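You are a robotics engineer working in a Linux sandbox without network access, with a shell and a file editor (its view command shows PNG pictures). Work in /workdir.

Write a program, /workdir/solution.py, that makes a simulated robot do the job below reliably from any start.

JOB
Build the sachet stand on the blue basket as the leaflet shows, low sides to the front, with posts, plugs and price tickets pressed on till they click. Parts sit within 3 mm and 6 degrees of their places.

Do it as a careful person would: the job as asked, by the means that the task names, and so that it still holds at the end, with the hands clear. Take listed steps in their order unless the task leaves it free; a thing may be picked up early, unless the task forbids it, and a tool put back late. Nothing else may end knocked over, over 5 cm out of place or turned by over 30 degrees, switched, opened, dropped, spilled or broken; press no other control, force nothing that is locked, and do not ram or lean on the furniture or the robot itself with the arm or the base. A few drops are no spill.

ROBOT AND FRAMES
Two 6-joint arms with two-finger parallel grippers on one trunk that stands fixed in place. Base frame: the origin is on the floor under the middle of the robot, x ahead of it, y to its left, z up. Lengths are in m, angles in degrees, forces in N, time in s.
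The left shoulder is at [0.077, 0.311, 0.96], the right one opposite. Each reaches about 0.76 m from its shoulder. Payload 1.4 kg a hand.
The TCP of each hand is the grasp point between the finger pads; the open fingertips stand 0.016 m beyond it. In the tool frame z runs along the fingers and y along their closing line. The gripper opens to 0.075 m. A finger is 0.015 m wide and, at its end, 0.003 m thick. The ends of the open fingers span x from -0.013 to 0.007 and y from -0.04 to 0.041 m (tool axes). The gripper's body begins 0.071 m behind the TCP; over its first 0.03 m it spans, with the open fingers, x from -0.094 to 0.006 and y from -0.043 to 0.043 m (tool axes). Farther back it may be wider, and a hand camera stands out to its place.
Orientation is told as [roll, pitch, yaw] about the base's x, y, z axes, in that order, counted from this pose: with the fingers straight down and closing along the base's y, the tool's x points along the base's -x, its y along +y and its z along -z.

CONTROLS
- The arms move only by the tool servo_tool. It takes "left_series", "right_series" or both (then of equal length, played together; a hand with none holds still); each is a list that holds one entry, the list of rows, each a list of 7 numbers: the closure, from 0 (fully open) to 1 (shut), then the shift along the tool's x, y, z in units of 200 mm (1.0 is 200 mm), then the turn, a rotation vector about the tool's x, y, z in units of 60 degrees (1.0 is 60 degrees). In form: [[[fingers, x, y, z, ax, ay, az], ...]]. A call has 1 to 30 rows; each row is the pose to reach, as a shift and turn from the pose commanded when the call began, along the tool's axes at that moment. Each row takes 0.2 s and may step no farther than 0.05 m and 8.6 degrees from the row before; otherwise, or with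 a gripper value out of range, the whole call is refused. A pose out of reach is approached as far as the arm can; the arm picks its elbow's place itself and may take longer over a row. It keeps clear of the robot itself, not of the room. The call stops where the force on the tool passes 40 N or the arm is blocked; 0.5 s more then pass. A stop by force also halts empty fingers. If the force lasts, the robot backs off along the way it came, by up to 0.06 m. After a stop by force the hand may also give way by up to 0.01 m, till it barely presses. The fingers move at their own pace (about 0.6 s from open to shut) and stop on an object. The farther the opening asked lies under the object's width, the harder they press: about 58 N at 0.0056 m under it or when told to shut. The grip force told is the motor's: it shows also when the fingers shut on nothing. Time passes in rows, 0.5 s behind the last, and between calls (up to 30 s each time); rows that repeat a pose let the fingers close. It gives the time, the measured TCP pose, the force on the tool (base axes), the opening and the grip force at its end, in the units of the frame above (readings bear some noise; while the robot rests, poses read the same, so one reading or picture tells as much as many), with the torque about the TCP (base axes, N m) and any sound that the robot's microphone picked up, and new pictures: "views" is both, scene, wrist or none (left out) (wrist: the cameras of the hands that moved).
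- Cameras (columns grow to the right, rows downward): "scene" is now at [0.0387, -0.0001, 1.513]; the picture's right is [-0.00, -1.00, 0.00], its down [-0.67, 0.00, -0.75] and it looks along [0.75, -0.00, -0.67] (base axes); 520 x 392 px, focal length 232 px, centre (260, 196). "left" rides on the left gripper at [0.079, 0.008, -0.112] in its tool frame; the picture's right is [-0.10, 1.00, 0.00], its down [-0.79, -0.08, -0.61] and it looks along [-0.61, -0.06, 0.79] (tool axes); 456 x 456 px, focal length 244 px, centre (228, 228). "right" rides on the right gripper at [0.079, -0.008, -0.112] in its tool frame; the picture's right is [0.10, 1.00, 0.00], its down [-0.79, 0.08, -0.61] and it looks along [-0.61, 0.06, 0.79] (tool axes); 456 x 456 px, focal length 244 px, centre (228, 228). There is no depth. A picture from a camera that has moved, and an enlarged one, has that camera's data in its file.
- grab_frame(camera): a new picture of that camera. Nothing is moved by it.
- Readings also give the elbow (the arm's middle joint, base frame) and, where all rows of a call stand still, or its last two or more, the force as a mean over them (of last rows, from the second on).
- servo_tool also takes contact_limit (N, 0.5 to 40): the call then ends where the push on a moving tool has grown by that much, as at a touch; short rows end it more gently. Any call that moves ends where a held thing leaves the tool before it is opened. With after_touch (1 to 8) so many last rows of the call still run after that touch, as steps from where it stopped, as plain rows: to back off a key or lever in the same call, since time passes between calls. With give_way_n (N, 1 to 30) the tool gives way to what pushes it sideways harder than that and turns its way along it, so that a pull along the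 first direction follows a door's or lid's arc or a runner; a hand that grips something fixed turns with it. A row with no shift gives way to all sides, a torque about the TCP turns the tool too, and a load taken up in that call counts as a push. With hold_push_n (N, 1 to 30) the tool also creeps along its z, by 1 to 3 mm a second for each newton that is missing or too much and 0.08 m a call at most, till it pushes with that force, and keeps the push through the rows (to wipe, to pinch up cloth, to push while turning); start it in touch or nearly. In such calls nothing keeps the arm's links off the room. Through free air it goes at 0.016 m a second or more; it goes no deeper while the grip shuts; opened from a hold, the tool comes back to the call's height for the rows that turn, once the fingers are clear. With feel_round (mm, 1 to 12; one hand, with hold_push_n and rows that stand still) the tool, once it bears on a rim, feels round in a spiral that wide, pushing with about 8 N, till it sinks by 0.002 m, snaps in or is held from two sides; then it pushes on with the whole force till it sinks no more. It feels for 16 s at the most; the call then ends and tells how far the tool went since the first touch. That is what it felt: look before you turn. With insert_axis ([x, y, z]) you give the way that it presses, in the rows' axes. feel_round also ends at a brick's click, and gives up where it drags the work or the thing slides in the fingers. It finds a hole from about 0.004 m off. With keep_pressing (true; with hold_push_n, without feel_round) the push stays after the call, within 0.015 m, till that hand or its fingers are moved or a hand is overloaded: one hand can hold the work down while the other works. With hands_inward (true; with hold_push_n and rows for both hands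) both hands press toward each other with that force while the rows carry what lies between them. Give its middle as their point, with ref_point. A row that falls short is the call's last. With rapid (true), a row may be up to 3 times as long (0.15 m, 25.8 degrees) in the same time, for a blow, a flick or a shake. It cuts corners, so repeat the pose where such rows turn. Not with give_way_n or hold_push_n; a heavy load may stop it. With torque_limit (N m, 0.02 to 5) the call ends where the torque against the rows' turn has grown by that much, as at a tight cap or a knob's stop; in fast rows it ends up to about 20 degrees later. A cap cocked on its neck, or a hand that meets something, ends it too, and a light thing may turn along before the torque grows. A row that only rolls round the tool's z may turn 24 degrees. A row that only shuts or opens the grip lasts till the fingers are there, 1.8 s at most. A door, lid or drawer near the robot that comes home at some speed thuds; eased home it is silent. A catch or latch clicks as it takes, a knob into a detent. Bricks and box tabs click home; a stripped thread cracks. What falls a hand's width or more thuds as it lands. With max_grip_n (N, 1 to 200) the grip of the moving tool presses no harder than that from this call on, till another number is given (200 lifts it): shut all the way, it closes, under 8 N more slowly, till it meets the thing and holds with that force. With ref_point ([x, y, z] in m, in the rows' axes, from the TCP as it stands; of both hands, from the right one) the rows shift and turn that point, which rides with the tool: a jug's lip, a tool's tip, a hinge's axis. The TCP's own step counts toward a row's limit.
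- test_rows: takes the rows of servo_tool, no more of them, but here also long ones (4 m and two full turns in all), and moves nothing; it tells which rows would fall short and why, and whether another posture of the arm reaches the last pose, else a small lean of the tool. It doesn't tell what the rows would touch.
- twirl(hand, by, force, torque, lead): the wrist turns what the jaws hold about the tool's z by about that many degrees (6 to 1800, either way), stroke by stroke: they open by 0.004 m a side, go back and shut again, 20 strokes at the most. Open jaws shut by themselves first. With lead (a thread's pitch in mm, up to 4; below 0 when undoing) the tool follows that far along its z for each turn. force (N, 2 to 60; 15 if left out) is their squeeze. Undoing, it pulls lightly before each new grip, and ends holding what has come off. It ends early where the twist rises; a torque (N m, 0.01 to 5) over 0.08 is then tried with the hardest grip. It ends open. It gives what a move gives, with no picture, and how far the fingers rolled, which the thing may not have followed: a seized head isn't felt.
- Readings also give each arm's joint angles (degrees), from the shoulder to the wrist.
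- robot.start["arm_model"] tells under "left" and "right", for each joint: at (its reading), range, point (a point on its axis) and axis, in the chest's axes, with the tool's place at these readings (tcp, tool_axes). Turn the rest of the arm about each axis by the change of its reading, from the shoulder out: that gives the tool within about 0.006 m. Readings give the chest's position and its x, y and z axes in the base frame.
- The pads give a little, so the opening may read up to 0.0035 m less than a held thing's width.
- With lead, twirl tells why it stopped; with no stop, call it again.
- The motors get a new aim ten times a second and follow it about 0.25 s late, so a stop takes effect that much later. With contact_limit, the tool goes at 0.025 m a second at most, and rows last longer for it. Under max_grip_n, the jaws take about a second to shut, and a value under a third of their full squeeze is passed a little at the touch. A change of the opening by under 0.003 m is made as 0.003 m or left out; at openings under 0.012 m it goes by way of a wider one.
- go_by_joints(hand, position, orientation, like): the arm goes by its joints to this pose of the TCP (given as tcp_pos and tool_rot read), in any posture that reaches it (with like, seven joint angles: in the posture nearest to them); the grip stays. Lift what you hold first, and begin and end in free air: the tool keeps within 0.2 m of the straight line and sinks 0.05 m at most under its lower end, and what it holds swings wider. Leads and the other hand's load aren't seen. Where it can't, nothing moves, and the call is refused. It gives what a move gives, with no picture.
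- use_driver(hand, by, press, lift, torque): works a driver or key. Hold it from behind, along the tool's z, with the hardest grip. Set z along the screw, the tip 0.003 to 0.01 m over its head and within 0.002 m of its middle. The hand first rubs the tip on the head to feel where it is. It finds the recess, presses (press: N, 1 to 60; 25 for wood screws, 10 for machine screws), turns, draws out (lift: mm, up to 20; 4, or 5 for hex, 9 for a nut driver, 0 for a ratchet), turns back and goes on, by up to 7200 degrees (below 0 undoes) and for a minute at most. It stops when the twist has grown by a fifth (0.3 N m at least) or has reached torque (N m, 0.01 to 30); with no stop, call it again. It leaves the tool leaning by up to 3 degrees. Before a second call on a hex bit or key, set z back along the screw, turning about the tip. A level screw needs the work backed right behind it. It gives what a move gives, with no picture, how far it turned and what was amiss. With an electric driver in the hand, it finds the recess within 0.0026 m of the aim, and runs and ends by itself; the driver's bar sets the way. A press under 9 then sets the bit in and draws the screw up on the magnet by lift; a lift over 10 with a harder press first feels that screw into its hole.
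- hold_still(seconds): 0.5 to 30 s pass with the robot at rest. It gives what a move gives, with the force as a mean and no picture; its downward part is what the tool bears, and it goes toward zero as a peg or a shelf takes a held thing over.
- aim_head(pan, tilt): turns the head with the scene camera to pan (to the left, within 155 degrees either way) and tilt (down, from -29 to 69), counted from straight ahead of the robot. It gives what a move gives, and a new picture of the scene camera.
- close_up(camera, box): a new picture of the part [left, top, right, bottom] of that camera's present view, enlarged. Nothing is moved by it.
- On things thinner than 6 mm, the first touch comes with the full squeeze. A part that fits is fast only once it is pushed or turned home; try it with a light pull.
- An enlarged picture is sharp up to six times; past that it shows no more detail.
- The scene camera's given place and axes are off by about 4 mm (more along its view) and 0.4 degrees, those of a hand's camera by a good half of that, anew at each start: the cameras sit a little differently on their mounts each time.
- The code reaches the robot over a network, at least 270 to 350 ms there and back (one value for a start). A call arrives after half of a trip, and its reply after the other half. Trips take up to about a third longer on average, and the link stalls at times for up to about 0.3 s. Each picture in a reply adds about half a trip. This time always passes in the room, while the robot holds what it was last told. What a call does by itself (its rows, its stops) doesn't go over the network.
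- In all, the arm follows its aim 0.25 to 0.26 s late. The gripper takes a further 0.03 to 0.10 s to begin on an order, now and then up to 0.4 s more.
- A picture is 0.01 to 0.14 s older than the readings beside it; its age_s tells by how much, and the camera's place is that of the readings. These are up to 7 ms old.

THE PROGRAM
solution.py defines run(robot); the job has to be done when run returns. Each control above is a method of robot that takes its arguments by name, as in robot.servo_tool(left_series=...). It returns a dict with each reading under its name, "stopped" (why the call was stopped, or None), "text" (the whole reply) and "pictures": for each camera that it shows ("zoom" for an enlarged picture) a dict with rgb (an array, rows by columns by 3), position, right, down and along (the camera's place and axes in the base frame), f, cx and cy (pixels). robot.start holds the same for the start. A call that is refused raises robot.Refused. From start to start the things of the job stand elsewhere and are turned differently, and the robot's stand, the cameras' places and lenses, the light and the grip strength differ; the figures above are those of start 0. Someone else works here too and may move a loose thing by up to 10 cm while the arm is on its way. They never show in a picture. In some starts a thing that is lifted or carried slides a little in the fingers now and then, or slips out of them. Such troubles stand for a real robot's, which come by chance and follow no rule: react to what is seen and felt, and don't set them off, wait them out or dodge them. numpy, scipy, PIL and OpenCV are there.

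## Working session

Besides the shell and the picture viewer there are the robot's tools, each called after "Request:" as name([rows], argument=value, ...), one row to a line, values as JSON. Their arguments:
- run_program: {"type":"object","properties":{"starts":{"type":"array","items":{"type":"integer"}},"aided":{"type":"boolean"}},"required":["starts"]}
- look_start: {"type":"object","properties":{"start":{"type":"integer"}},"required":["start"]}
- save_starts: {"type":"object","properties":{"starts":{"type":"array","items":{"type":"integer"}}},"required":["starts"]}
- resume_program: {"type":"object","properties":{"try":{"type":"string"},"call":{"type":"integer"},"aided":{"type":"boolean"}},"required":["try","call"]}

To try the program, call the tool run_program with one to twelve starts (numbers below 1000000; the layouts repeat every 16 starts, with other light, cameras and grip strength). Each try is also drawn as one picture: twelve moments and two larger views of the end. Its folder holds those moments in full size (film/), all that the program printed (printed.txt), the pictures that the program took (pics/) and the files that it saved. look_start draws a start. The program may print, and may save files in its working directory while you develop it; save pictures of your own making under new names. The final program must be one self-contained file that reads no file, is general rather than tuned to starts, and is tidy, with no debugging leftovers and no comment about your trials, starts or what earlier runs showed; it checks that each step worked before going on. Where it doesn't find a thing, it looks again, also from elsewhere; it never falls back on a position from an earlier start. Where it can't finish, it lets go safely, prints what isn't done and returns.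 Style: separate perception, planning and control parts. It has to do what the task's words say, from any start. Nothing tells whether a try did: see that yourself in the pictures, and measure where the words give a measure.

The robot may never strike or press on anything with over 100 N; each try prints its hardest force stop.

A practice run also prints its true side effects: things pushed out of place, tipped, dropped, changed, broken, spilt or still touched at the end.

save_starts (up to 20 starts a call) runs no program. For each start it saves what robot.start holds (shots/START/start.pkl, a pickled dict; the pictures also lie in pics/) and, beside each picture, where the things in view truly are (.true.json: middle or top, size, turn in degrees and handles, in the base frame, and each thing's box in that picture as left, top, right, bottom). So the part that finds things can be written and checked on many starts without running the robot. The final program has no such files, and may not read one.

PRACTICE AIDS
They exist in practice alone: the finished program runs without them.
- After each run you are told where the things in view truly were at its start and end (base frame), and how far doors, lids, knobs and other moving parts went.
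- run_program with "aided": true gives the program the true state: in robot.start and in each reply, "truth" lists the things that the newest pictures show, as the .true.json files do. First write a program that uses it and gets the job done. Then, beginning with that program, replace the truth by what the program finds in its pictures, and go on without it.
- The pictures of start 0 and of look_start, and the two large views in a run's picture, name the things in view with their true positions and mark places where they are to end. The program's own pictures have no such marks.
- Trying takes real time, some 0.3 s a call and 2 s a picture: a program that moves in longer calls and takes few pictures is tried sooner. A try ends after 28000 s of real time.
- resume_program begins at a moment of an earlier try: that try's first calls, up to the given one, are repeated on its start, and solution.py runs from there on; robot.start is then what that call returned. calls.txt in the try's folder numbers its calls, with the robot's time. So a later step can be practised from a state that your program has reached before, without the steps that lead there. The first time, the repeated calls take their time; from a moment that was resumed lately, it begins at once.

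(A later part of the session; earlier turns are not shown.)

```bash
cd /workdir && cat src/25_eyes.py && cat exp/t73.py && cat exp/t73s.py
```

```text
def likely_places(view, thing, bodies, known):
    """Vacant places on the table at which a thing's colours fit the view, the best first."""
    grid = np.mgrid[0.34:0.96:0.01, -0.62:0.62:0.01].reshape(2, -1).T
    grid = np.c_[grid, np.full(len(grid), TABLE_Z + 12 * MM)]
    pixels = view.project(grid)[0]
    amount = view.lookup(COLOURS.index(thing.colour), pixels, 8) * view.shows(pixels)
    amount *= np.isinf(view.cast(pixels, known)[0])
    shifts = np.c_[np.mgrid[-48:49:4, -60:61:4].reshape(2, -1).T * MM, np.zeros(25 * 31)]
    yaws = range(-90, 90, 12) if thing.kind == "plug rack" else range(-50, 51, 10)
    found = []
    while amount.max() > 0.2 and len(found) < 10 * len(yaws):
        seed = grid[amount.argmax()]
        amount[np.linalg.norm(grid - seed, axis=1) < 0.07] = 0
        moves = view.project(seed + shifts)[0] - view.project(seed)[0]
        vacant = clearance(seed + shifts, known) > 10 * MM
        for yaw in yaws:
            thing.put(on_table(*seed[:2], yaw))
            outline = view.project(np.vstack([apply(body.world, body.corners) for body in bodies]))[0]
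            (left, top), (right, bottom) = outline.min(0) - 6, outline.max(0) + 6
            window = np.mgrid[left:right:34j, top:bottom:22j].reshape(2, -1).T
            colours = view.cast(window, bodies)[1]
            overlaps = [np.zeros(len(moves))]
            for colour in np.unique(colours[colours < WHITE]):
                seen = view.lookup(colour, window + moves[:, None], 1)
                shared = seen @ (colours == colour)
                overlaps.append(shared / (seen.sum(1) + np.sum(colours == colour) - shared))
            score = np.mean(overlaps, axis=0) * vacant
            found.append((score.max(), *(seed + shifts[score.argmax()])[:2], yaw))
    return [on_table(*place[1:]) for place in sorted(found, reverse=True)[:4]]


def white_balance(picture, camera, scene):
    """Gains that give the bare table in a picture its known colour."""
    view = View(picture, camera, 1.0)
    grid = np.mgrid[0.42:0.8:0.01, -0.5:0.5:0.01].reshape(2, -1).T
    pixels, depth = view.project(np.c_[grid, np.full(len(grid), TABLE_Z)])
    pixels = pixels[view.shows(pixels) & (depth > 0.05)]
    rgb = view.sample(pixels[None, np.isinf(view.cast(pixels, scene)[0])])[0]
    rgb = rgb[np.argsort(rgb.min(1))[int(0.45 * len(rgb)):int(0.9 * len(rgb))]]
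    gain = TABLE_RGB / np.median(rgb, axis=0)
    return gain / np.sqrt(gain.mean())


def read_pose(reply, side):
    rotation = Rotation.from_euler("xyz", reply[side + "_tool_rot"], degrees=True).as_matrix()
    return pose(rotation @ FINGERS_DOWN, reply[side + "_tcp_pos"])


class Hand(Frame):
    """Where a hand truly is: its joint angles, corrected by a Kalman filter that learns from pictures.

    The filter's state holds an offset and a slope for each joint, a small motion of the whole arm
    about the middle of the table and a small motion of the tool.
    """

    SIGMA = np.r_[np.full(6, 2.5 * DEG), np.full(6, 0.006), np.sqrt(np.diag(spread([15, 5, 4], [0.4, 0.8, 0.1]))),
                  np.sqrt(np.diag(spread(1.5, 0.2)))]
    WANDER = np.array([0.2, 0.25, 0.3, 0.4, 0.4, 0.4]) * DEG
    MIDDLE = np.array([0, 40, 80, 20, 0, 0]) * DEG
    PIVOT = on_table(0.6, 0, 0)

    def __init__(self, side, reply):
        super().__init__(side, palm())
        self.side = side
        mount = inv(read_pose(reply, side)) @ camera_pose(reply["pictures"][side])
        self.camera = Frame("camera", camera_case(), mount, self)
        self.fingers = [Frame("finger", finger(k), parent=self) for k in both(1)]
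        self.links = [Frame("link", solids) for solids in arm_links()]
        self.bodies = [self, self.camera, *self.fingers, *self.links]
        self.grip = Frame("grip", parent=self)
        self.gain = np.ones(3)
        self.q = self.seen_at = inverse(side, read_pose(reply, side))
        self.width = reply[side + "_grip_width"]
        self.covariance = np.diag(self.SIGMA ** 2)
        self._believe(np.zeros(24))
        self.learn(spread(9, 3.5))

    def pose_at(self, q):
        return self.base @ forward(self.side, q + self._errors(q)) @ self.tool

    def links_at(self, q):
        return [self.base @ T for T in chain(self.side, q + self._errors(q))[1:4]]

    def joints_for(self, T):
        """The joint angles at which the hand truly has this pose."""
        true = inverse(self.side, inv(self.base) @ T @ inv(self.tool))
        return true - self._errors(true - self._errors(true))

    def moved(self, q, width):
        self.q, self.width, self.local = q, width, self.pose_at(q)
        for link, T in zip(self.links, self.links_at(q)):
            link.local = T
        for jaw, k in zip(self.fingers, both(1)):
            jaw.local = pose(None, (0, k * width / 2, 0))

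    @contextlib.contextmanager
    def imagined(self):
        """Lets a plan move the hand in thought."""
        q, width = self.q, self.width
        yield
        self.moved(q, width)

    def doubt(self):
        """Covariance of the present pose; it grows with the way gone since the last look."""
        way = np.linalg.norm(self.q - self.seen_at) / (40 * DEG)
        self.covariance[:6, :6] += np.diag(self.WANDER ** 2) * np.clip(way, 0.1, 1.0)
        self.seen_at = self.q
        return self._effect() @ self.covariance @ self._effect().T

    def learn(self, left_over):
        """Takes in the pose to which a fit has moved this frame, with its covariance."""
        seen, effect = self.local, self._effect()
        before = effect @ self.covariance @ effect.T
        gain = self.covariance @ effect.T @ np.linalg.inv(before)
        for _ in range(3):
            self._believe(self.state + gain @ to_vector(inv(self.pose_at(self.q)) @ seen))
        self.covariance -= gain @ (before - left_over) @ gain.T

    def _believe(self, state):
        self.state, self.tool = state, from_vector(state[18:])
        self.base = self.PIVOT @ from_vector(state[12:18]) @ inv(self.PIVOT)
        self.moved(self.q, self.width)

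    def _errors(self, q):
        return self.state[:6] + self.state[6:12] * (q - self.MIDDLE)

    def _effect(self):
        """Motion of the hand along and about its own axes per unit of the state."""
        J, T = jacobian(self.side, self.q + self._errors(self.q)), inv(self.PIVOT) @ self.pose_at(self.q)
        back = T[:3, :3].T
        whole = np.block([[back, back @ np.cross(np.eye(3), T[:3, 3]).T], [0 * back, back]])
        return np.c_[J, J * (self.q - self.MIDDLE), whole, np.eye(6)]


class Eyes:
    """Takes the pictures and keeps the bench and the hands in agreement with them."""

    HEAD_AIMS = ((-5, 52), (-22, 55), (12, 49))
    SETTLING = spread([1.0, 1.0, 0.05], [0.03, 0.03, 0.5])
    FIRM_GRIP = spread([0.25, 0.15, 0.25], 0.25)
    SLID_GRIP = spread([3.5, 0.6, 3.5], [3, 6, 3])

    def __init__(self, robot, bench, hands):
        self.robot, self.bench, self.hands = robot, bench, hands
        self.head = Frame("head")
        self.camera = Frame("scene camera", parent=self.head)
        self.camera_doubt = spread([4, 4, 7], 0.5)
        self.whole, self.gain = None, None
        self.missing = set(bench.loose())
        self.unsure = False

    def arms(self):
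        return [body for hand in self.hands for body in hand.bodies]

    def known(self):
        return [thing for thing in self.bench.things if thing.root not in self.missing]

    def scene(self):
        return self.known() + self.arms()

    def aim(self, pan, tilt):
        self.whole = self.robot.aim_head(pan=pan, tilt=tilt)["pictures"]["scene"]
        self.head.local = camera_pose(self.whole)
        self.gain = white_balance(self.whole, self.camera, self.arms())

    def scene_view(self, point, zoom):
        picture = self._close_up("scene", View(self.whole, self.camera, 1.0), point, zoom)
        self.head.local = camera_pose(picture)
        return View(picture, self.camera, self.gain)

    def hand_view(self, hand, whole=None, point=None, zoom=None):
        if whole is None:
            picture = self.robot.grab_frame(camera=hand.side)["pictures"][hand.side]
        else:
            picture = self._close_up(hand.side, whole, point, zoom)
        return View(picture, hand.camera, hand.gain)

    def still(self, hand, point, span):
        """A hand's close view of `span` metres round a point, which stays valid when the hand moves on."""
        whole = self.hand_view(hand)
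        self.look(hand, [whole])
        view = self.hand_view(hand, whole, point, max(whole.size[0] / whole.f * whole.project(point)[1] / span, 1))
        view.camera = Frame("camera", local=hand.camera.world)
        return view

    def _close_up(self, camera, whole, point, zoom):
        half = whole.size / zoom / 2
        centre = np.clip(whole.project(np.asarray(point))[0], half, whole.size - half)
        window = np.round(np.r_[centre - half, centre + half]).astype(int).tolist()
        return self.robot.close_up(camera=camera, box=window)["pictures"]["zoom"]

    def survey(self):
        """Finds the baskets and racks with the head's camera, turning the head for those that it misses."""
        self.missing, self.unsure = set(self.bench.loose()), False
        sought = [thing for thing in self.bench.bases if thing in self.missing]
        for pan, tilt in self.HEAD_AIMS:
            self.aim(pan, tilt)
            overview, views = self.scene_view((0.62, 0.009 * pan, TABLE_Z), 410 / self.whole["f"]), []
            for anew, thing in itertools.product((False, True), sought):
                if thing in self.missing and self._find(thing, overview, views, anew):
                    self.missing.remove(thing)
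            found = [thing for thing in sought if thing not in self.missing]
            loose = {thing: spread([5, 5, 0], [0, 0, 2]) for thing in found}
            Fit(views, self.known(), self.scene(), {self.camera: self.camera_doubt, **loose}).run(False)
            self.camera_doubt = spread(0.3, 0.03)
            for thing in found:
                thing.doubt = self.SETTLING
            if found == sought:
                break
        if (pan, tilt) != self.HEAD_AIMS[0]:
            self.aim(*self.HEAD_AIMS[0])

    def _find(self, thing, overview, views, anew):
        """Looks for a thing where it was last seen or, `anew`, wherever its colours show."""
        bodies, was = self.bench.group(thing), thing.world
        places = [was] if overview.share_shown(thing) and was[2, 3] else []
        best = (0.0, was)
        for place in (likely_places(overview, thing, bodies, self.scene()) if anew else []) + places:
            thing.put(place)
            if not any(view.share_shown(thing) == 1 for view in views):
                views.append(self.scene_view(place[:3, 3], 4))
            view = max(views, key=lambda v: v.share_shown(thing))
            fit = Fit([view], bodies, bodies + self.scene(), {thing: spread([6, 6, 4], [0.3, 0.3, 6])}).run()
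            best = max(best, (fit.support()[0], thing.world), key=lambda sighting: sighting[0])
            if best[0] > 0.75:
                break
        if best[0] < (0.5 if anew else 0.75):
            thing.put(was)
            hidden = bool(places) and not anew and fit.support()[1] < 60 and not fit.misses()
            return hidden
        eye, seen = self.camera.world[:3, 3], best[1][:3, 3]
        thing.put(on_table(*(eye + (seen - eye) * (eye[2] - TABLE_Z) / (eye[2] - seen[2]))[:2], yaw_of(best[1])))
        return True

    def sightings(self, part):
        """Places at which a lost part may lie, the likeliest first, each with a close view from the head."""
        scene, spots = [body for body in self.scene() if body is not part], []
        for y in (-0.36, 0, 0.36):
            spots += Patches(self.scene_view((0.58, y, TABLE_Z), 3.3), part, scene).spots(2.5 * part.ball[1])
        places = [apply(part.source.world, part.ball[0])]
        for _, place in sorted(spots, key=lambda spot: (0.1 + np.hypot(*(spot[1] - part.world[:3, 3])[:2])) / spot[0]):
            if np.linalg.norm(places - place, axis=1).min() > 25 * MM:
                places.append(place)
        return [(place, self.scene_view(place, 6)) for place in places[:4] if place[2] > TABLE_Z]

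    def recognise(self, part, views, place):
        """Whether the views show a lost part at its source or near a place. If so, it is put there."""
        scene, was = [thing for thing in self.known() if thing is not part], (part.parent, part.local)
        part.parent, part.local = part.source.parent, part.source.local
        if not Fit(views, [part], scene + [part], {part: spread([2, 2, 1], 2)}).run().confirms(0.8):
            part.attach(None)
            if not fit_fallen(part, views, scene, place).confirms(0.68):
                part.parent, part.local = was
                return False
        part.doubt = spread(1.5, 2.5)
        self.missing.discard(part)
        return True

    def meet(self, hand):
        """First look through a hand's camera: its colours, its mount and the hand's true pose."""
        picture = self.robot.grab_frame(camera=hand.side)["pictures"][hand.side]
        hand.gain = white_balance(picture, hand.camera, self.scene())
        view = View(picture, hand.camera, hand.gain)
        doubt = hand.doubt()
        for _ in range(3):
            fit = Fit([view], self.known(), self.scene(), {hand: doubt}).run()
            if fit.support()[0] > 0.65:
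                loose = {hand: doubt, hand.camera: spread([2, 2, 3], 0.25)}
                fit = Fit([view], self.known() + hand.fingers, self.scene(), loose).run(False).run(False)
                hand.learn(fit.covariance(hand) + spread(1, 0.2))
                return True
        return False

    def look(self, hand, views, wanted=(), slack=None, search=True):
        """Fits a hand, the loose things in view and the frames in `slack`; `wanted` things have to show.

        Where the hand's picture leaves a doubt about them, the head's camera is asked too.
        A held part is taken to have slid in the fingers only where that suits the pictures much better.
        """
        shown = [thing for thing in self.known() if any(view.share_shown(thing) for view in views)]
        roots = [thing for thing in self.bench.loose() if any(body.root is thing for body in shown)]
        loose = {one: one.doubt() for one in self.hands if one is hand or any(thing.root is one for thing in wanted)}
        loose |= {thing: thing.doubt + self.SETTLING for thing in roots} | {hand.grip: self.FIRM_GRIP} | (slack or {})
        fit = Fit(views, shown, self.scene(), loose).run(search)
        if fit.support()[0] < 0.72 or any(fit.doubts(thing) for thing in wanted):
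            if search and wanted and len(views) == 1:
                fit.undo()
                return self.look(hand, [*views, self.scene_view(wanted[-1].world[:3, 3], 4.5)], wanted, slack)
            steady = {hand.grip, *roots} - {thing.root for thing in wanted}
            fit = fit.or_wider({frame: 12 * doubt for frame, doubt in loose.items() if frame not in steady}, 0.01)
        for part in self.bench.group(hand):
            fit = fit.or_wider({hand.grip: self.SLID_GRIP}, 0.13, part)
        strays = [thing for thing in roots if fit.misses(*self.bench.group(thing))]
        self.unsure |= bool(strays)
        lost = [thing for thing in wanted if fit.misses(thing) or thing.root in strays]
        if lost:
            fit.undo()
            raise Trouble(f"the {lost[0].name} is not where it was")
        hand.learn(fit.covariance(hand))
        for thing in roots:
            thing.doubt = fit.covariance(thing)
        return fit


"""replays the held-part looks with the present look(), carrying the in-grip pose forward"""
from off import *
steps=list(S.leaflet_steps())
ow=S.Fit.or_wider; LOG=[]
def spy(s,loose,margin,*bodies):
    run0=S.Fit.run; got=[]
    def r(f,*a): run0(f,*a); got.append((f.support(*bodies),[fr.local.copy() for fr in loose],[a for a,fr in zip(f.anchors,f.frames) if fr in loose])); return f
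    S.Fit.run=r; out=ow(s,loose,margin,*bodies); S.Fit.run=run0
    if bodies: LOG.append((s.support(*bodies),got and got[-1][0],out is not s,S.to_vector(S.inv(got[-1][2][0])@got[-1][1][0])*np.repeat([1e3,57.3],3) if got else None))
    return out
S.Fit.or_wider=spy
for run in sys.argv[1:]:
    R=Run(run); rows=[]; seq={}
    for key in R.snaps:
        if key.startswith('step'): step=int(key[4:])
        if key.startswith('fit'): seq.setdefault(step,[]).append(key)
    for step,keys in seq.items():
        kind,colour,bearer,at=steps[step]; n=0; G=None; looks=[]
        if kind not in os.environ.get('KINDS',kind): continue
        for key in keys:
            b=R.builder(key); held=b.bench.group(*b.hands)
            if not held: continue
            part=held[0]; hand,views=R.views(b,key); B=b.bench.baskets[bearer]
            if hand is not part.root: continue
            old=hand.grip.local.copy()
            if G is not None: hand.grip.local=G
            del LOG[:]; err=''
            try:
                if n==0: b.eyes.look(hand,views,slack={hand.grip:b.FRESH_GRIP},search=False)
                elif n==1: b.eyes.look(hand,views,[part],{hand.grip:b.FRESH_GRIP})
                else: b.eyes.look(hand,views,[part,B] if len(views)>1 else [],search=n==2)
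            except S.Trouble as t: err=str(t)
            G=hand.grip.local.copy(); n+=1; seat=B.world@S.shift_mm(*at)
            looks.append(dict(key=key,log=LOG[-1] if LOG else None,err=err,G=G,old=old,off=S.apply(S.inv(seat)@part.world,(0,0,.006))*1e3-(0,0,6),yaw=S.yaw_of(S.inv(seat)@part.world),nv=len(views)))
        rows.append((run,step,kind,looks))
    pickle.dump(rows,open('/tmp/t73_%s.pkl'%run,'wb'))
from off import *
np.set_printoptions(suppress=True,precision=1,linewidth=200)
rows=sum([pickle.load(open(f,'rb')) for f in sorted(glob.glob('/tmp/t73_*'))],[])
for kind in {r[2] for r in rows}&{'ticket','post','plug'}:
    rr=[r[3][-1] for r in rows if r[2]==kind and len(r[3])==5]; E=np.array([r['off'] for r in rr]); a=np.radians([r['yaw'] for r in rr])
    E=np.stack([E[...,0]*np.cos(a)+E[...,1]*np.sin(a),-E[...,0]*np.sin(a)+E[...,1]*np.cos(a),E[...,2]],-1)
    print(kind,len(rr),'mean',np.round(E.mean(0),2).tolist(),'sd',np.round(E.std(0),2).tolist(),'max',np.abs(E[:,:2]).max(0))
for run,step,kind,looks in rows:
    for n,l in enumerate(looks):
        g=l['log']
        if l['err'] or g and g[1] and (g[2] or g[1][0]-g[0][0]>float(sys.argv[1]) or g[0][0]<.6): print(run[9:],step,kind,n,l['key'],'%.2f/%d -> %.2f/%d'%(*g[0],*g[1]),'TAKEN' if g[2] else '',g[3],l['err'])
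```

```bash
cd /workdir && sed -n 1,330p src/50_job.py
```

```text
# ======================================================================================
# The job
# ======================================================================================

class Builder:
    FRESH_GRIP = spread([0.8, 0.4, 0.8], 1.0)
    PATIENCE = 7
    LEAST_BEND = 31
    TAPS = ((0, 0), (-1, 0), (1, 0), (-0.5, 1.2), (0.5, -1.2), (-2, 0), (2, 0))

    def __init__(self, robot):
        self.bench = Bench()
        self.hands = [Hand(side, robot.start) for side in HANDS]
        self.arms = {hand: Arm(robot, hand) for hand in self.hands}
        for arm, partner in itertools.permutations(self.arms.values()):
            arm.partner = partner
        self.eyes = Eyes(robot, self.bench, self.hands)
        self.done = 0
        self.home = self.plan = self.relay = None
        self.setbacks = 0

    def get_ready(self):
        for arm in self.arms.values():
            arm.follow([inverse(arm.side, rest_pose(arm.side))])
        self.eyes.survey()
        for hand in self.hands:
            self.insist(self.meet, hand)

    def meet(self, hand):
        side = 1 if hand.side == "left" else -1
        self.travel(hand, pose(tool_axes(-15 * side, 8), (0.42, 0.22 * side - 0.03, 0.91)))
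        if not self.eyes.meet(hand):
            raise Trouble(f"the {hand.side} hand's camera does not show the kit")

    def take_stock(self):
        """Takes the hands out of the way and looks where everything is."""
        for hand in self.hands:
            self.park(hand)
        self.eyes.survey()

    def park(self, hand):
        if np.linalg.norm((hand.world - rest_pose(hand.side))[:3, 3]) > 0.05:
            self._go(hand, rest_pose(hand.side))

    def travel(self, hand, goal):
        for other in self.hands:
            if other is not hand and not self.bench.group(other):
                self.park(other)
        self._go(hand, goal)

    def _go(self, hand, goal):
        arm, carried = self.arms[hand], self.bench.group(hand)
        obstacles = [thing for thing in self.eyes.known() if thing not in carried] + arm.partner.hand.bodies
        sweep = Sweep(hand, hand.width, obstacles, carried)
        if sweep.room(hand.world) < 0.8:
            up, back = shift_mm(0, 0, 35) @ hand.world, hand.world @ shift_mm(0, 0, -35)
            arm.line(up if carried or sweep.room(up) > min(sweep.room(back), 0.8) else back)
        route = plan_route(sweep, goal)
        if route is None:
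            raise Trouble(f"there is no free way for the {hand.side} hand")
        arm.follow(route[1:])

    def build(self):
        for kind, colour, bearer, at in list(leaflet_steps())[self.done:]:
            parts = [thing for thing in self.bench.things
                     if (thing.kind, thing.colour) == (kind, colour) and not thing.rides_on(self.bench.stand)]
            part = min(parts, key=lambda part: part.world[1, 3])
            self.insist(self.mount, part, self.bench.baskets[bearer], shift_mm(*at))
            self.done += 1
            self.insist(self.put_stand_back)
        self.take_stock()

    def insist(self, action, *arguments):
        """Carries out an action; after trouble it looks at everything again and tries anew."""
        for self.setbacks in itertools.count():
            try:
                if self.eyes.unsure:
                    self.take_stock()
                return action(*arguments)
            except Trouble as trouble:
                self.eyes.unsure = True
                self.check_grips()
                if self.setbacks == self.PATIENCE:
                    raise
                print(f"{trouble}; looking again")

    def check_grips(self):
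        for hand, arm in self.arms.items():
            for part in self.bench.group(hand):
                with contextlib.suppress(Stopped):
                    arm.fingers(0)
                if hand.width < 0.8 * MM:
                    print(f"the {part.name} has slipped out of the {hand.side} hand")
                    arm.load = Arm.NO_LOAD
                    part.attach(None)
                    self.eyes.missing.add(part)

    def mount(self, part, bearer, seat):
        if bearer.root in self.eyes.missing:
            raise Trouble(f"the {bearer.root.name} was not found")
        if part.root not in self.hands:
            if part.root in self.eyes.missing or self.setbacks > 1:
                self.seek(part)
            plan = self.choose(part, bearer, seat)
            part.local = part.local @ plan.source_turn
            self.pick(part, plan)
        if part.root is not self.plan.hand:
            self.hand_over(part, self.relay)
        if self.setbacks and (plan := self.prepare(part, bearer, seat)) is not NO_PLAN:
            self.plan = plan
        self.place(part.root, part, bearer, seat @ self.plan.seat_turn)

    def seek(self, part):
        """Looks closely for a part, from the head and from a hand, wherever it may have got to."""
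        for place, overview in self.eyes.sightings(part):
            hand, views = self.hands[int(place[1] < 0)], [overview]
            for T in list(lookouts(hand, place, self.eyes.known())):
                self.travel(hand, T)
                views.append(self.eyes.still(hand, place, 4 * part.ball[1] + 0.06))
            if self.eyes.recognise(part, views, place):
                return
        if part.root in self.eyes.missing:
            raise Trouble(f"the {part.name} was not found")

    def prepare(self, part, bearer, seat):
        """Plans a part's way to its seat with one hand, sliding a basket first where that helps."""
        def best_plan(limit=np.inf, things=None):
            return plan_move(part, bearer.world @ seat, self.hands, things or self.eyes.known(), bearer.root, limit)

        plan = best_plan()
        if plan.cost > 2 * EASY_MOVE and (part.root in self.hands or lean_of(part.world) < 45):
            baskets = [basket for basket in self.bench.baskets.values() if basket in (part.root, bearer.root)]
            least = best_plan(things=[part.root]).cost if part.root.name == "header rack" else EASY_MOVE
            slide = plan_help(baskets, best_plan, self.hands, self.bench, plan.cost, least)
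            if slide.handle:
                self.slide(slide)
                return best_plan()
        return plan

    def prepare_relay(self, part, bearer, seat):
        """Plans a fallen part's way to its seat with both hands, sliding the stand away from it if need be."""
        def best_pinch(limit):
            return (plan_pinches(part, self.hands, things, limit) + [NO_PLAN])[0]

        things, stand = self.eyes.known(), self.bench.stand
        if best_pinch(HARD_MOVE) is NO_PLAN:
            slide = plan_help([stand], best_pinch, self.hands, self.bench, HARD_MOVE)
            if slide.handle:
                self.slide(slide)
        firsts = plan_pinches(part, self.hands, things)
        for place in [stand.world] + [self.home] * (self.home is not None):
            with stand.imagined_at(place):
                relay = plan_relay(part, firsts, bearer.world @ seat, self.hands, things)
            if relay:
                return relay
        return None

    def choose(self, part, bearer, seat):
        """Settles on a part's way to its seat, with one hand or else with both; gives the plan for picking it up."""
        self.plan = self.prepare(part, bearer, seat)
        if self.plan is not NO_PLAN:
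            return self.plan
        self.relay = None if part.parent else self.prepare_relay(part, bearer, seat)
        if not self.relay:
            raise Trouble(f"no hand can take the {part.name}")
        self.plan = self.relay.second
        return self.relay.first

    def put_stand_back(self):
        stand = self.bench.stand
        if self.home is not None and np.linalg.norm((stand.world - self.home)[:3, 3]) > 35 * MM:
            slide = plan_slide(stand, self.home, self.hands, self.bench)
            if slide is NO_SLIDE:
                raise Trouble("the stand cannot be slid back")
            self.slide(slide)

    def slide(self, slide):
        """Slides a basket, with all that it bears, over the table."""
        handle, basket, hand = slide.handle, slide.handle.parent, slide.plan.hand
        arm, kind = self.arms[hand], slide.plan.kind
        if basket is self.bench.stand and self.home is None:
            self.home = basket.world
        handle.local = handle.local @ slide.plan.source_turn
        self.park(arm.partner.hand)
        self.take_hold(handle, slide.plan)
        held = inv(hand.world) @ basket.world
        arm.line(slide.goal @ inv(held), 0.5)
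        arm.relax()
        arm.fingers(kind.opening * MM)
        moved = hand.world @ held
        basket.put(on_table(*moved[:2, 3], yaw_of(moved)))
        basket.doubt = spread([5, 5, 0], [0, 0, 3])
        arm.line(standing_off(kind, hand.world, kind.overlap + 28))
        self.eyes.look(hand, self.close_views(hand, basket), [basket])

    def take_hold(self, part, plan):
        hand, arm, kind, eyes = plan.hand, self.arms[plan.hand], plan.kind, self.eyes

        def at(mm):
            return standing_off(kind, part.world @ plan.grasp, mm)

        arm.fingers(kind.opening * MM)
        self.travel(hand, at(kind.overlap + 28))
        eyes.look(hand, [eyes.hand_view(hand)], [part])
        if joint_room(hand.joints_for(at(0))) < 5:
            raise Trouble(f"the {part.name} is out of the {hand.side} hand's reach")
        arm.settle(at(kind.overlap + 8), 2.0)
        arm.line(at(5))
        eyes.look(hand, [eyes.hand_view(hand)], [part], search=False)
        arm.settle(at(0), 1.0)
        if np.ptp(apply(part.world, part.corners)[:, 2]) < 8 * MM:
            arm.bear(at(0), -3 * UP, FINGERTIP)
        arm.fingers(0)
        if not -3.5 < hand.width / MM - kind.width < 0.5 or hand.width < 0.8 * MM:
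            arm.fingers(kind.opening * MM)
            raise Trouble(f"the fingers did not close on the {part.name}")

    def grip(self, part, plan):
        """Takes hold of a part, which rides on the hand from then on."""
        hand = plan.hand
        self.take_hold(part, plan)
        if part.root not in self.hands:
            part.source = part.resting_place()
        hand.grip.local = np.eye(4)
        part.attach(hand.grip)
        part.local[1, 3] -= (part.local @ plan.grasp)[1, 3]
        self.arms[hand].load = (plan.kind.weight, apply(part.local, part.ball[0]))

    def pick(self, part, plan):
        hand, arm, eyes = plan.hand, self.arms[plan.hand], self.eyes
        self.grip(part, plan)
        eyes.look(hand, [eyes.hand_view(hand)], slack={hand.grip: self.FRESH_GRIP}, search=False)
        start = hand.world
        for rise in (8, plan.kind.depth + 4, plan.kind.depth + 30):
            arm.line(shift_mm(0, 0, rise) @ start)
        eyes.look(hand, self.close_views(hand, part), [part], {hand.grip: self.FRESH_GRIP})

    def hand_over(self, part, relay):
        """Passes a part from the hand that picked it up to the one that can put it in."""
        giver, arm, second = relay.first.hand, self.arms[relay.first.hand], relay.second
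        self.travel(giver, relay.meeting @ inv(part.world) @ giver.world)
        self.eyes.look(giver, self.close_views(giver, part), [part], {giver.grip: self.FRESH_GRIP})
        self.grip(part, second._replace(kind=second.kind._replace(back=99), grasp=second.source_turn @ second.grasp))
        part.local, arm.load = part.local @ second.source_turn, Arm.NO_LOAD
        arm.fingers(relay.first.kind.opening * MM)
        arm.line(giver.world @ shift_mm(0, 0, -50))
        self.eyes.look(second.hand, self.close_views(second.hand, part), [part], {second.hand.grip: self.FRESH_GRIP})

    def close_views(self, hand, part):
        whole = self.eyes.hand_view(hand)
        centre = apply(part.world, (0, 0, 15 * MM))
        if part.ball[1] > 0.05:
            return [whole, self.eyes.scene_view(centre, 4.5)]
        return [whole, self.eyes.hand_view(hand, whole, centre, 3), self.eyes.scene_view(centre, 6)]

    def place(self, hand, part, bearer, seat):
        """Puts a held part in its seat. It has to click there or, if it is not of that kind, be seen to sit."""
        arm, kind = self.arms[hand], KINDS[part.kind]
        arm.clicked = False
        self.insert(hand, part, bearer, seat)
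        if kind.shoulder:
            arm.press(apply(inv(hand.world), part.world[:3, 3]))
        self.release(hand, part, bearer, seat)
        if not arm.clicked:
            self.eyes.look(hand, self.close_views(hand, part), [part], {part: spread([1, 1, 4], 2)})
            miss = to_vector(inv(seat) @ part.local)
            if kind.shoulder:
                self.tamp(hand, part)
                if not arm.clicked:
                    raise Trouble(f"the {part.name} did not click")
            elif np.linalg.norm(miss[:3]) > 2.5 * MM or np.linalg.norm(miss[3:5]) > 4 * DEG:
                raise Trouble(f"the {part.name} does not sit in its place")
        part.local = seat.copy()

    def release(self, hand, part, bearer, seat):
        arm, kind = self.arms[hand], KINDS[part.kind]
        arm.load = Arm.NO_LOAD
        arm.relax()
        arm.fingers(max(kind.opening * MM, hand.width + 10 * MM))
        part.parent, part.local = bearer, seat.copy()
        arm.shift((0, 0, kind.overlap + 16))

    def insert(self, hand, part, bearer, seat):
        """Lowers a held part into its seat; where it lands on a rim, it is lifted and aimed a little aside."""
        arm, kind, eyes = self.arms[hand], KINDS[part.kind], self.eyes
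        feet = np.array([(x, y, 0) for x, y in kind.feet]) * MM
        way_in, aim = {"divider": (-6, 1.4), "ticket": (0, -0.3)}.get(part.kind, (0, 0))

        def held():
            return inv(hand.world) @ part.world

        def at(*mm):
            return bearer.world @ shift_mm(*mm) @ seat @ inv(held())

        def offset():
            return (apply(inv(bearer.world), part.world[:3, 3]) - seat[:3, 3]) / MM

        def entered():
            return offset()[2] < kind.depth - 4.5

        self.travel(hand, at(way_in, 0, kind.depth + 28))
        eyes.look(hand, [eyes.hand_view(hand)], [part, bearer])
        if elbow_bend(hand, at(aim, 0, 0)) < self.LEAST_BEND and not self.setbacks:
            raise Trouble(f"the {part.name}'s place is at the end of the {hand.side} arm's reach")
        arm.line(at(way_in, 0, kind.depth + 10))
        for x, y in self.TAPS:
            eyes.look(hand, self.close_views(hand, part), [part, bearer], search=False)
            arm.settle(at(x + aim, y, kind.depth + 3.5), kind.within, apply(held(), feet))
            for way in (7, 4, 3):
                if not entered():
                    arm.shift((0, 0, -way), 0.5)
            if not entered() and offset()[2] < kind.depth - 1.2:
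                arm.bear(hand.world, -6 * UP, apply(held(), (0, inv(held())[1, 3], 0)))
            if entered():
                break
            arm.relax()
            arm.line(at(0, 0, kind.depth + 8))
        else:
            raise Trouble(f"the {part.name} does not find its way in")
        for left in (12, 2.5, 4.5):
            if offset()[2] > left:
                arm.shift((0, 0, -min(offset()[2] - 0.5, 12)), 0.7)
        if offset()[2] > 7:
            raise Trouble(f"the {part.name} sticks on its way in")
        for _ in range(3 if kind.shoulder and not arm.clicked else 0):
            eyes.look(hand, [eyes.hand_view(hand)], search=False)
            x, y, z = offset()
            if abs(x) > 3.5 or abs(z) > 7:
                raise Trouble(f"the {part.name} went down beside its place")
            if part.kind != "ticket" or abs(y) < 1.5:
```

```bash
cd /workdir && sed -n 330,400p src/50_job.py && cat src/40_control.py && cat dev.py && cat exp/opt.py && cat build.py && cat exp/mksnap.py
```

```text
            if part.kind != "ticket" or abs(y) < 1.5:
                break
            arm.settle(at(x, 0, z + 1), 0.8)

    def tamp(self, hand, part):
        """Pushes a part home with the fingertips on its shoulder, where a grip would slide."""
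        arm, kind = self.arms[hand], KINDS[part.kind]
        T = hand.world.copy()
        T[:3, 3] += apply(part.world, (0, 0, kind.shoulder * MM)) - apply(T, FINGERTIP)
        arm.settle(shift_mm(0, 0, 6) @ T, 1.0)
        arm.fingers((11 if part.kind == "post" else 4) * MM)
        arm.line(shift_mm(0, 0, -1) @ T, 0.5)
        arm.press(FINGERTIP, 33, 2.5)
        arm.shift((0, 0, 30))

    def give_up(self):
        """Puts down what the hands hold and takes them out of the way."""
        for hand in self.hands:
            for part in self.bench.group(hand):
                with contextlib.suppress(Trouble):
                    self.insist(self.put_down, hand, part)
        for action in (self.put_stand_back, self.take_stock):
            with contextlib.suppress(Trouble):
                self.insist(action)

    def put_down(self, hand, part):
        """Returns a held part to its rack or, where that fails, sets it on a free spot of the table."""
        arm, rack, place = self.arms[hand], part.source.parent, part.source.local
        if part.root is not hand:
            return
        if rack and not self.setbacks:
            self.insert(hand, part, rack, place)
        else:
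            others = [thing for thing in self.eyes.known() if thing is not part]
            goal = free_spot(Sweep(hand, hand.width, others, [part]))
            self.travel(hand, shift_mm(0, 0, 70) @ goal)
            arm.line(goal, 0.6)
            rack, place = None, part.world
        self.release(hand, part, rack, place)


def run(robot):
    builder = Builder(robot)
    try:
        builder.get_ready()
        builder.build()
        print("the stand is built")
    except (Trouble, robot.Refused) as trouble:
        print(f"cannot go on: {trouble}")
        for kind, colour, bearer, _ in list(leaflet_steps())[builder.done:]:
            print(f"not done: {colour} {kind} on the {bearer} basket")
        builder.give_up()
# ======================================================================================
# Control
# ======================================================================================

class Stopped(Trouble):
    """A move ended early."""


class Arm:
    """Moves one soft arm. All aims are joint angles; the commands lead them by the joints' play."""

    STIFFNESS = np.array([76.0, 76.0, 76.0, 9.5, 9.5, 9.5])
    PLAY = np.array([0.31, 1.02, 0.44, 0.44, 0.51, 0.44]) * DEG
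    DROOP = np.array([0.0, -0.2, 0.0, -0.05, 0.0, 0.0]) * DEG
    NUDGE = np.array([0.06, 0.12, 0.15, 0.2, 0.25, 0.25]) * DEG
    BACKLASH = np.array([0.1, 0, 0, 0, 0, 0]) * DEG
    FLEX = 0.055
    WIDEST = 75 * MM
    NO_LOAD = (0.0, np.zeros(3))

    def __init__(self, robot, hand):
        self.robot, self.hand, self.side = robot, hand, hand.side
        self.partner = None
        self.command, self.adrift = forward(self.side, hand.q), True
        self.motors, self.lag = hand.q, np.zeros(6)
        self.load = self.NO_LOAD
        self.closure = 0.0
        self.clicked = False

    @property
    def aim(self):
        return inverse(self.side, self.command)

    def send(self, commands, **options):
        """Plays joint commands, one a row. A stop leaves the commands of both arms adrift."""
        self.anchor()
        for first in range(0, len(commands), 30):
            batch = np.clip([bent(q) for q in commands[first:first + 30]], *JOINT_RANGE.T)
            steps = [to_vector(inv(self.command) @ forward(self.side, q)) for q in batch]
            rows = [[self.closure, *(step / np.repeat([0.2, 60 * DEG], 3)).tolist()] for step in steps]
            try:
                reply = self.robot.servo_tool(**{self.side + "_series": [rows]}, **options)
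            except self.robot.Refused as refusal:
                raise Stopped(f"a move was refused: {refusal}") from refusal
            if reply["stopped"]:
                self.adrift = self.partner.adrift = True
                self._take_in(reply, [inverse(self.side, read_pose(reply, self.side))])
                raise Stopped(reply["stopped"])
            self._take_in(reply, batch)

    def anchor(self):
        """Sets the command anew where it is no longer known exactly."""
        if self.adrift:
            T = forward(self.side, self.hand.q)
            angles = Rotation.from_matrix(T[:3, :3] @ FINGERS_DOWN).as_euler("xyz", degrees=True).tolist()
            with contextlib.suppress(self.robot.Refused):
                reply = self.robot.go_by_joints(hand=self.side, position=T[:3, 3].tolist(), orientation=angles)
                self._take_in(reply, [self.hand.q])
                self.adrift = bool(reply["stopped"])

    def _take_in(self, reply, commands):
        """Reads a reply. The links lag behind the motors by their flex and their backlash."""
        motors = inverse(self.side, read_pose(reply, self.side))
        went = motors - self.motors
        for q in commands:
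            went = np.where(np.abs(commands[-1] - q) > DEG, commands[-1] - q, went)
        self.lag = np.clip(self.lag + 0.7 * went, -self.BACKLASH, self.BACKLASH)
        self.motors, self.command = motors, forward(self.side, commands[-1])
        self.hand.moved(motors - self.lag - self.FLEX * (commands[-1] - motors), reply[self.side + "_grip_width"])
        self.clicked |= "snap" in str(reply.get("heard"))

    def glide(self, commands, pace, **options):
        """Leads the command through joint positions at `pace` degrees a row, easing into the last."""
        route = np.array([self.aim, *commands])
        way = np.r_[0, np.cumsum(np.abs(np.diff(route, axis=0)) @ LEVERS + 1e-9)] / DEG
        strides = [0.0]
        while sum(strides) < way[-1]:
            strides.append(min(pace, 0.12 + 1.7 * strides[-1]))
        at = np.cumsum(strides[::-1]) / sum(strides) * way[-1]
        self.send(np.column_stack([np.interp(at, way, joint) for joint in route.T]), **options)

    def follow(self, route, pace=3.5, play=PLAY):
        """Moves through joint positions, taking up each joint's play as it turns round."""
        if min(map(joint_room, route)) < -5:
            raise Trouble(f"the {self.side} arm cannot take the posture that is needed")
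        commands, q = [], self.hand.q
        lead = np.clip(self.aim - q - self.sag(q), -2.5 * self.PLAY, 2.5 * self.PLAY)
        for goal in route:
            way = np.sign(goal - q)
            lead = lead + way * np.maximum(play - way * lead, 0) * ramp(np.abs(goal - q), 0, self.NUDGE)
            commands += [q + lead + self.sag(q), goal + lead + self.sag(goal)]
            q = goal
        self.glide(commands, pace)

    def line(self, T, pace=1.0, play=PLAY):
        """Moves the hand straight to a true pose."""
        start = self.hand.world
        count = 1 + int(np.linalg.norm(T[:3, 3] - start[:3, 3]) / (15 * MM))
        self.follow([self.hand.joints_for(between(start, T, k / count)) for k in range(1, count + 1)], pace, play)

    def shift(self, mm, pace=1.0):
        self.line(shift_mm(*mm) @ self.hand.world, pace)

    def settle(self, T, within, points=((0, 0, 0),)):
        """Creeps to a true pose till `points` (in the hand's axes) are `within` mm of their places."""
        play = 0.85 * self.PLAY
        for attempt in range(9):
            miss = (apply(T, points) - apply(self.hand.world, points)) / MM
            twist = to_vector(inv(T) @ self.hand.world)[3:]
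            worst = max(np.hypot(*miss.T[:2]).max() / within, abs(miss[:, 2].mean()) / 1.4, np.abs(twist).max() / DEG)
            if worst < 1 + 0.12 * attempt:
                return
            self.adrift |= attempt == 5 and worst > 4
            goal = T @ from_vector(np.r_[0, 0, 0, np.clip(twist, -0.15 * DEG, 0.15 * DEG)])
            goal[:3, 3] += (apply(T, points) - apply(goal, points)).mean(0)
            before, wanted = self.hand.q, self.hand.joints_for(goal)
            self.line(goal, 0.7, play)
            overshoot = np.sign(wanted - before) * (self.hand.q - wanted)
            play = np.maximum(play - np.maximum(overshoot, 0), 0.3 * self.PLAY)

    def sag(self, q):
        """The lead that bears the arm and its load."""
        return self.DROOP + self.yielding(q, self.load[0] * UP, self.load[1])

    def yielding(self, q, force, point):
        """How far the joints give under a force at a point given in the hand's axes."""
        push = self.hand.pose_at(q)[:3, :3].T @ force
        return jacobian(self.side, q).T @ np.r_[push, np.cross(point, push)] / self.STIFFNESS

    def bear(self, T, force, point):
        """Pushes with a force through a point, on something that keeps the hand at the true pose T."""
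        q = self.hand.joints_for(T)
        way = np.sign(np.round((self.hand.joints_for(pose(None, 3 * MM * unit(force)) @ T) - q) / self.NUDGE))
        self.glide([q + self.sag(q) + self.PLAY * way + self.yielding(q, force, point)], 1.5)

    def press(self, point, hardest=23, leeway=8):
        """Presses straight down through a point of the hand, harder and harder till it clicks, gives way
        or slides more than `leeway` mm aside."""
        T = self.hand.world.copy()
        with contextlib.suppress(Stopped):
            for force in (4, 7, 10, *range(13, hardest + 1, 2)):
                *aside, sunk = (apply(T, point) - apply(self.hand.world, point)) / MM
                if self.clicked or sunk > 5 + 0.25 * force or np.hypot(*aside) > leeway + 0.08 * force:
                    break
                self.bear(T, -force * UP, point)
            self.bear(T, -0.1 * UP, point)

    def relax(self):
        """Takes all push off the hand where it stands."""
        self.glide([self.hand.q + self.sag(self.hand.q)], 3.0)

    def fingers(self, width, **options):
        self.closure = float(np.clip(1 - width / self.WIDEST, 0, 1))
        self.send([self.aim] * 2, **options)


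# ---- development hooks ----
import pickle as _pk, time as _tm, traceback as _tb, os as _os
np.set_printoptions(suppress=True, precision=2, linewidth=200)
_D = dict(call=0, pic=0, log=[], n=0, truth=[])
class _Rec:
    def __init__(s, robot): s._r = robot; s.start = robot.start; s.Refused = robot.Refused
    def __getattr__(s, name):
        def f(**kw):
            r = getattr(s._r, name)(**kw); _D['call'] += 1
            if r.get('pictures'): _D['pic'] += 1
            if r.get('truth'): _D['truth'] = r['truth']
            _D['log'].append((name, kw, {**r, 'pictures': {k: {**p, 'rgb': None} for k, p in r.get('pictures', {}).items()}}))
            if 'time' in r: _D['last'] = r
            extra = [l for l in r['text'].split('\n') if any(w in l for w in ('sound', 'click', 'thud', 'heard', 'short', 'left the', 'reach'))]
            if r['stopped'] or extra: print('   !! call', _D['call'], r['stopped'] or '', extra)
            return r
        return f
def _overlay(fit, view, k=1.5):
    im = (255 * (np.clip(view.rgb, 0, 255)[:, :, ::-1] / 255) ** 0.8).astype(np.uint8)
    im = cv2.resize(im, None, fx=k, fy=k, interpolation=cv2.INTER_CUBIC)
    for e, h in fit.matches:
        if e.view is view:
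            uv = (view.project(apply(e.body.world, e.points))[0] + 0.5) * k - 0.5
            for q, ok in zip(uv, h): cv2.circle(im, (int(q[0] * 16), int(q[1] * 16)), 16, (255, 255, 0) if ok else (255, 0, 255), -1, cv2.LINE_AA, 4)
    return im
_run0 = Fit.run
def _run(s, *a, **k):
    t = _tm.process_time(); _run0(s, *a, **k); _D['n'] += 1
    if not s.views: return s
    ims = [_overlay(s, v) for v in s.views]; H = max(i.shape[0] for i in ims)
    cv2.imwrite('fit%03d.jpg' % _D['n'], np.hstack([np.pad(i, ((0, H - i.shape[0]), (0, 4), (0, 0))) for i in ims]))
    out = []
    for f, a0 in zip(s.frames, s.anchors):
        v = to_vector(inv(a0) @ f.local); b = [x for x in s.bodies if x.rides_on(f)]
        sh, n = s.support(*b) if b else (0, 0)
        if isinstance(f, Thing): out.append('%s %.2f/%d %.1f' % (f.name[:6], sh, n, np.linalg.norm(v[:3]) * 1e3))
        else: out.append('%s %s%s' % (f.name, np.round(v[:3] * 1e3, 1), np.round(v[3:] / DEG, 1)) + (' %.2f/%d' % (sh, n) if n and not isinstance(f, Hand) else ''))
    print('   fit%03d c%d p%d %.1fs %.2f/%d |' % (_D['n'], _D['call'], _D['pic'], _tm.process_time() - t, *s.support()), ' | '.join(out))
    return s
Fit.run = _run
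_job = run
def run(robot):
    t = _tm.time()
    try: _job(_Rec(robot))
    except Exception: print(_tb.format_exc())
    _pk.dump((dict(robot.start), _D['log']), open('log.pkl', 'wb'))
    print('calls', _D['call'], 'pics', _D['pic'], 'real %.0f s' % (_tm.time() - t), 'cpu %.0f' % _tm.process_time(), ' ' * 2500)
if 'Builder' in globals():
    _LAST = globals().get('_LAST', 99)
    def _restore(h): h._believe(h.state)
    def _dump(b):
        fr = b.bench.things + [h.grip for h in b.hands]
        return dict(call=_D['call'], b={k: v for k, v in vars(b).items() if k in ('done', 'home')},
            things=[(t.local, t.doubt, None if t.parent is None else fr.index(t.parent)) for t in b.bench.things],
            hands=[({k: getattr(h, k) for k in ('state', 'covariance', 'gain', 'q', 'seen_at', 'width')}, h.camera.local, h.grip.local,
                    {k: getattr(b.arms[h], k) for k in ('command', 'load', 'closure', 'adrift', 'motors', 'lag')}) for h in b.hands],
            eyes=({k: getattr(b.eyes, k) for k in ('camera_doubt', 'gain')}, {**b.eyes.whole, 'rgb': None}, b.eyes.head.local, b.eyes.camera.local, [fr.index(t) for t in b.eyes.missing]))
    def _load(b, d):
        fr = b.bench.things + [h.grip for h in b.hands]; vars(b).update(d['b'])
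        for t, (l, c, p) in zip(b.bench.things, d['things']): t.local, t.doubt, t.parent = l.copy(), c, None if p is None else fr[p]
        for h, (v, c, g, a) in zip(b.hands, d['hands']):
            vars(h).update({k: np.copy(x) if isinstance(x, np.ndarray) else x for k, x in v.items()}); h.camera.local, h.grip.local = c, g; vars(b.arms[h]).update(a); _restore(h)
        v, w, b.eyes.head.local, b.eyes.camera.local, m = d['eyes']; vars(b.eyes).update(v)
        b.eyes.whole = {**w, 'rgb': np.zeros((392, 520, 3))}; b.eyes.missing = {fr[k] for k in m}
    _init0 = Builder.__init__
    def _init(s, robot):
        _D['b'] = s
        if '_SNAP' not in globals(): return _init0(s, robot)
        import base64
        d = _pk.loads(base64.b64decode(_SNAP)); _D['call'] = d['call']; _D['last'] = d['last']
        pic = dict(right=[1, 0, 0], down=[0, 1, 0], along=[0, 0, 1], position=[0, 0, 0])
        robot.start = {**d['last'], 'pictures': dict(left=pic, right=pic)}
        _init0(s, robot); _load(s, d); s.get_ready = lambda: None
    Builder.__init__ = _init
    def _snap(name):
        with open('snaps.pkl', 'ab') as f: _pk.dump((name, {**_dump(_D['b']), 'pic': _D['pic'], 'last': {k: v for k, v in _D['last'].items() if k not in ('pictures', 'text', 'truth')}}), f)
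    _mount0 = Builder.mount
    def _mount(s, part, bearer, seat, *a, **k):
        print('=== step', s.done, part.name, 'call', _D['call'], 'time', _D['last']['time'], 'cpu %.0f' % _tm.process_time())
        _snap('step%d' % s.done); _D['part'] = (part, bearer, seat)
        if s.done >= _LAST: raise RuntimeError('dev stop')
        return _mount0(s, part, bearer, seat, *a, **k)
    Builder.mount = _mount
    _look0 = Eyes.look
    def _look(s, *a, **k):
        _snap('fit%03d' % (_D['n'] + 1)); r = _look0(s, *a, **k); _say('seen'); return r
    Eyes.look = _look
    _survey0 = Eyes.survey
    def _survey(s, *a, **k):
        if s.whole: _snap('survey%d' % _D['call'])
        r = _survey0(s, *a, **k); print('   survey: missing', [t.name for t in s.missing]); return r
    Eyes.survey = _survey
    def _say(tag, arm=None):
        if 'part' not in _D: return
        part, bearer, seat = _D['part']; M = inv(bearer.world @ seat) @ part.world
        if np.linalg.norm(M[:3, 3]) > 0.045: return
        yaw = (yaw_of(M) + KINDS[part.kind].symmetry / 2) % KINDS[part.kind].symmetry - KINDS[part.kind].symmetry / 2
        print('     %s c%d' % (tag, _D['call']), np.round(M[:3, 3] / MM, 1), np.round([M[0, 2] / DEG, M[1, 2] / DEG, yaw], 1), 'F', _D['last'][arm.side + '_force'] if arm else '')
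    def _hook(name):
        f0 = getattr(Arm, name)
        def f(s, *a, **k):
            c = _D['call']; r = f0(s, *a, **k)
            if name == 'settle':
                m = to_vector(inv(a[0]) @ s.hand.world); print('   settle', _D['call'] - c, np.round(a[0][:3, :3] @ m[:3] / MM, 1), np.round(m[3:] / DEG, 1))
            if name == 'fingers' and a[0] == 0: print('   width', s.hand.width)
            _say(name + (' %.0f' % np.linalg.norm(a[1]) if name == 'bear' else ''), s); return r
        setattr(Arm, name, f)
    for _n in ('settle', 'shift', 'bear', 'fingers'): _hook(_n)
    _hold0 = Builder.take_hold
    def _hold(s, part, plan):
        hand, grasp = plan.hand, plan.grasp
        print('   hold', hand.side, part.name, 'tilt %.0f' % (180 - lean_of(grasp)), 'hd %.0f' % yaw_of(grasp @ pose(turn('y', 180))), np.round(grasp[:3, 3] / MM), 'w', plan.kind.width, 'q', np.round(hand.joints_for(part.world @ grasp) / DEG))
        return _hold0(s, part, plan)
    _rec0 = Eyes.recognise
    def _rec(s, part, views, place):
        _snap('rec%d' % _D['call']); Fit.run = _run0
        _pk.dump((part.name, place, [(np.clip(v.rgb, 0, 255).astype(np.uint8), v.camera.world, v.f, v.centre) for v in views]), open('rec%d.pkl' % _D['call'], 'wb'))
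        r = _rec0(s, part, views, place); Fit.run = _run
        print('   recognise c%d' % _D['call'], r, len(views), 'views', np.round(place / MM), '->', np.round(apply(part.world, part.ball[0]) / MM), 'lean %.0f' % lean_of(part.world), part.parent and part.parent.name)
        Fit(views, [part], s.known(), {part: spread(0.01, 0.01)}).run(False)
        return r
    Eyes.recognise = _rec
    Builder.take_hold = _hold

"""build.py [extra files]: concatenates src/*.py (+ dev hooks + extras) into solution.py; 'final' = src only"""
import glob,sys
a=sys.argv[1:]
s=''.join(open(f).read() for f in sorted(glob.glob('/workdir/src/*.py'))).rstrip()+'\n'
if a!=['final']:
    for f in a+['/workdir/dev.py']: s+='\n\n'+open(f).read()
open('/workdir/solution.py','w').write(s); print(len(s.splitlines()),'lines')
"""mksnap.py RUN CALL [LAST]: writes exp/opt_snap.py for resume_program at that call"""
import pickle,sys,base64
with open(f'/workdir/runs/{sys.argv[1]}/snaps.pkl','rb') as f:
    while 1:
        k,d=pickle.load(f)
        if k.startswith('step') and d['call']==int(sys.argv[2]): break
s='_SNAP = %r\n'%base64.b64encode(pickle.dumps(d))
if len(sys.argv)>3: s+='_LAST = %s\n'%sys.argv[3]
if d['eyes'][-1]: s+='''_m0 = Builder.mount
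def _m(s, *a): s.setbacks = max(s.setbacks, 1 if s.done == %d else 0); return _m0(s, *a)
Builder.mount = _m
'''%d['b']['done']
open('/workdir/exp/opt_snap.py','w').write(s); print(k,len(s))
```

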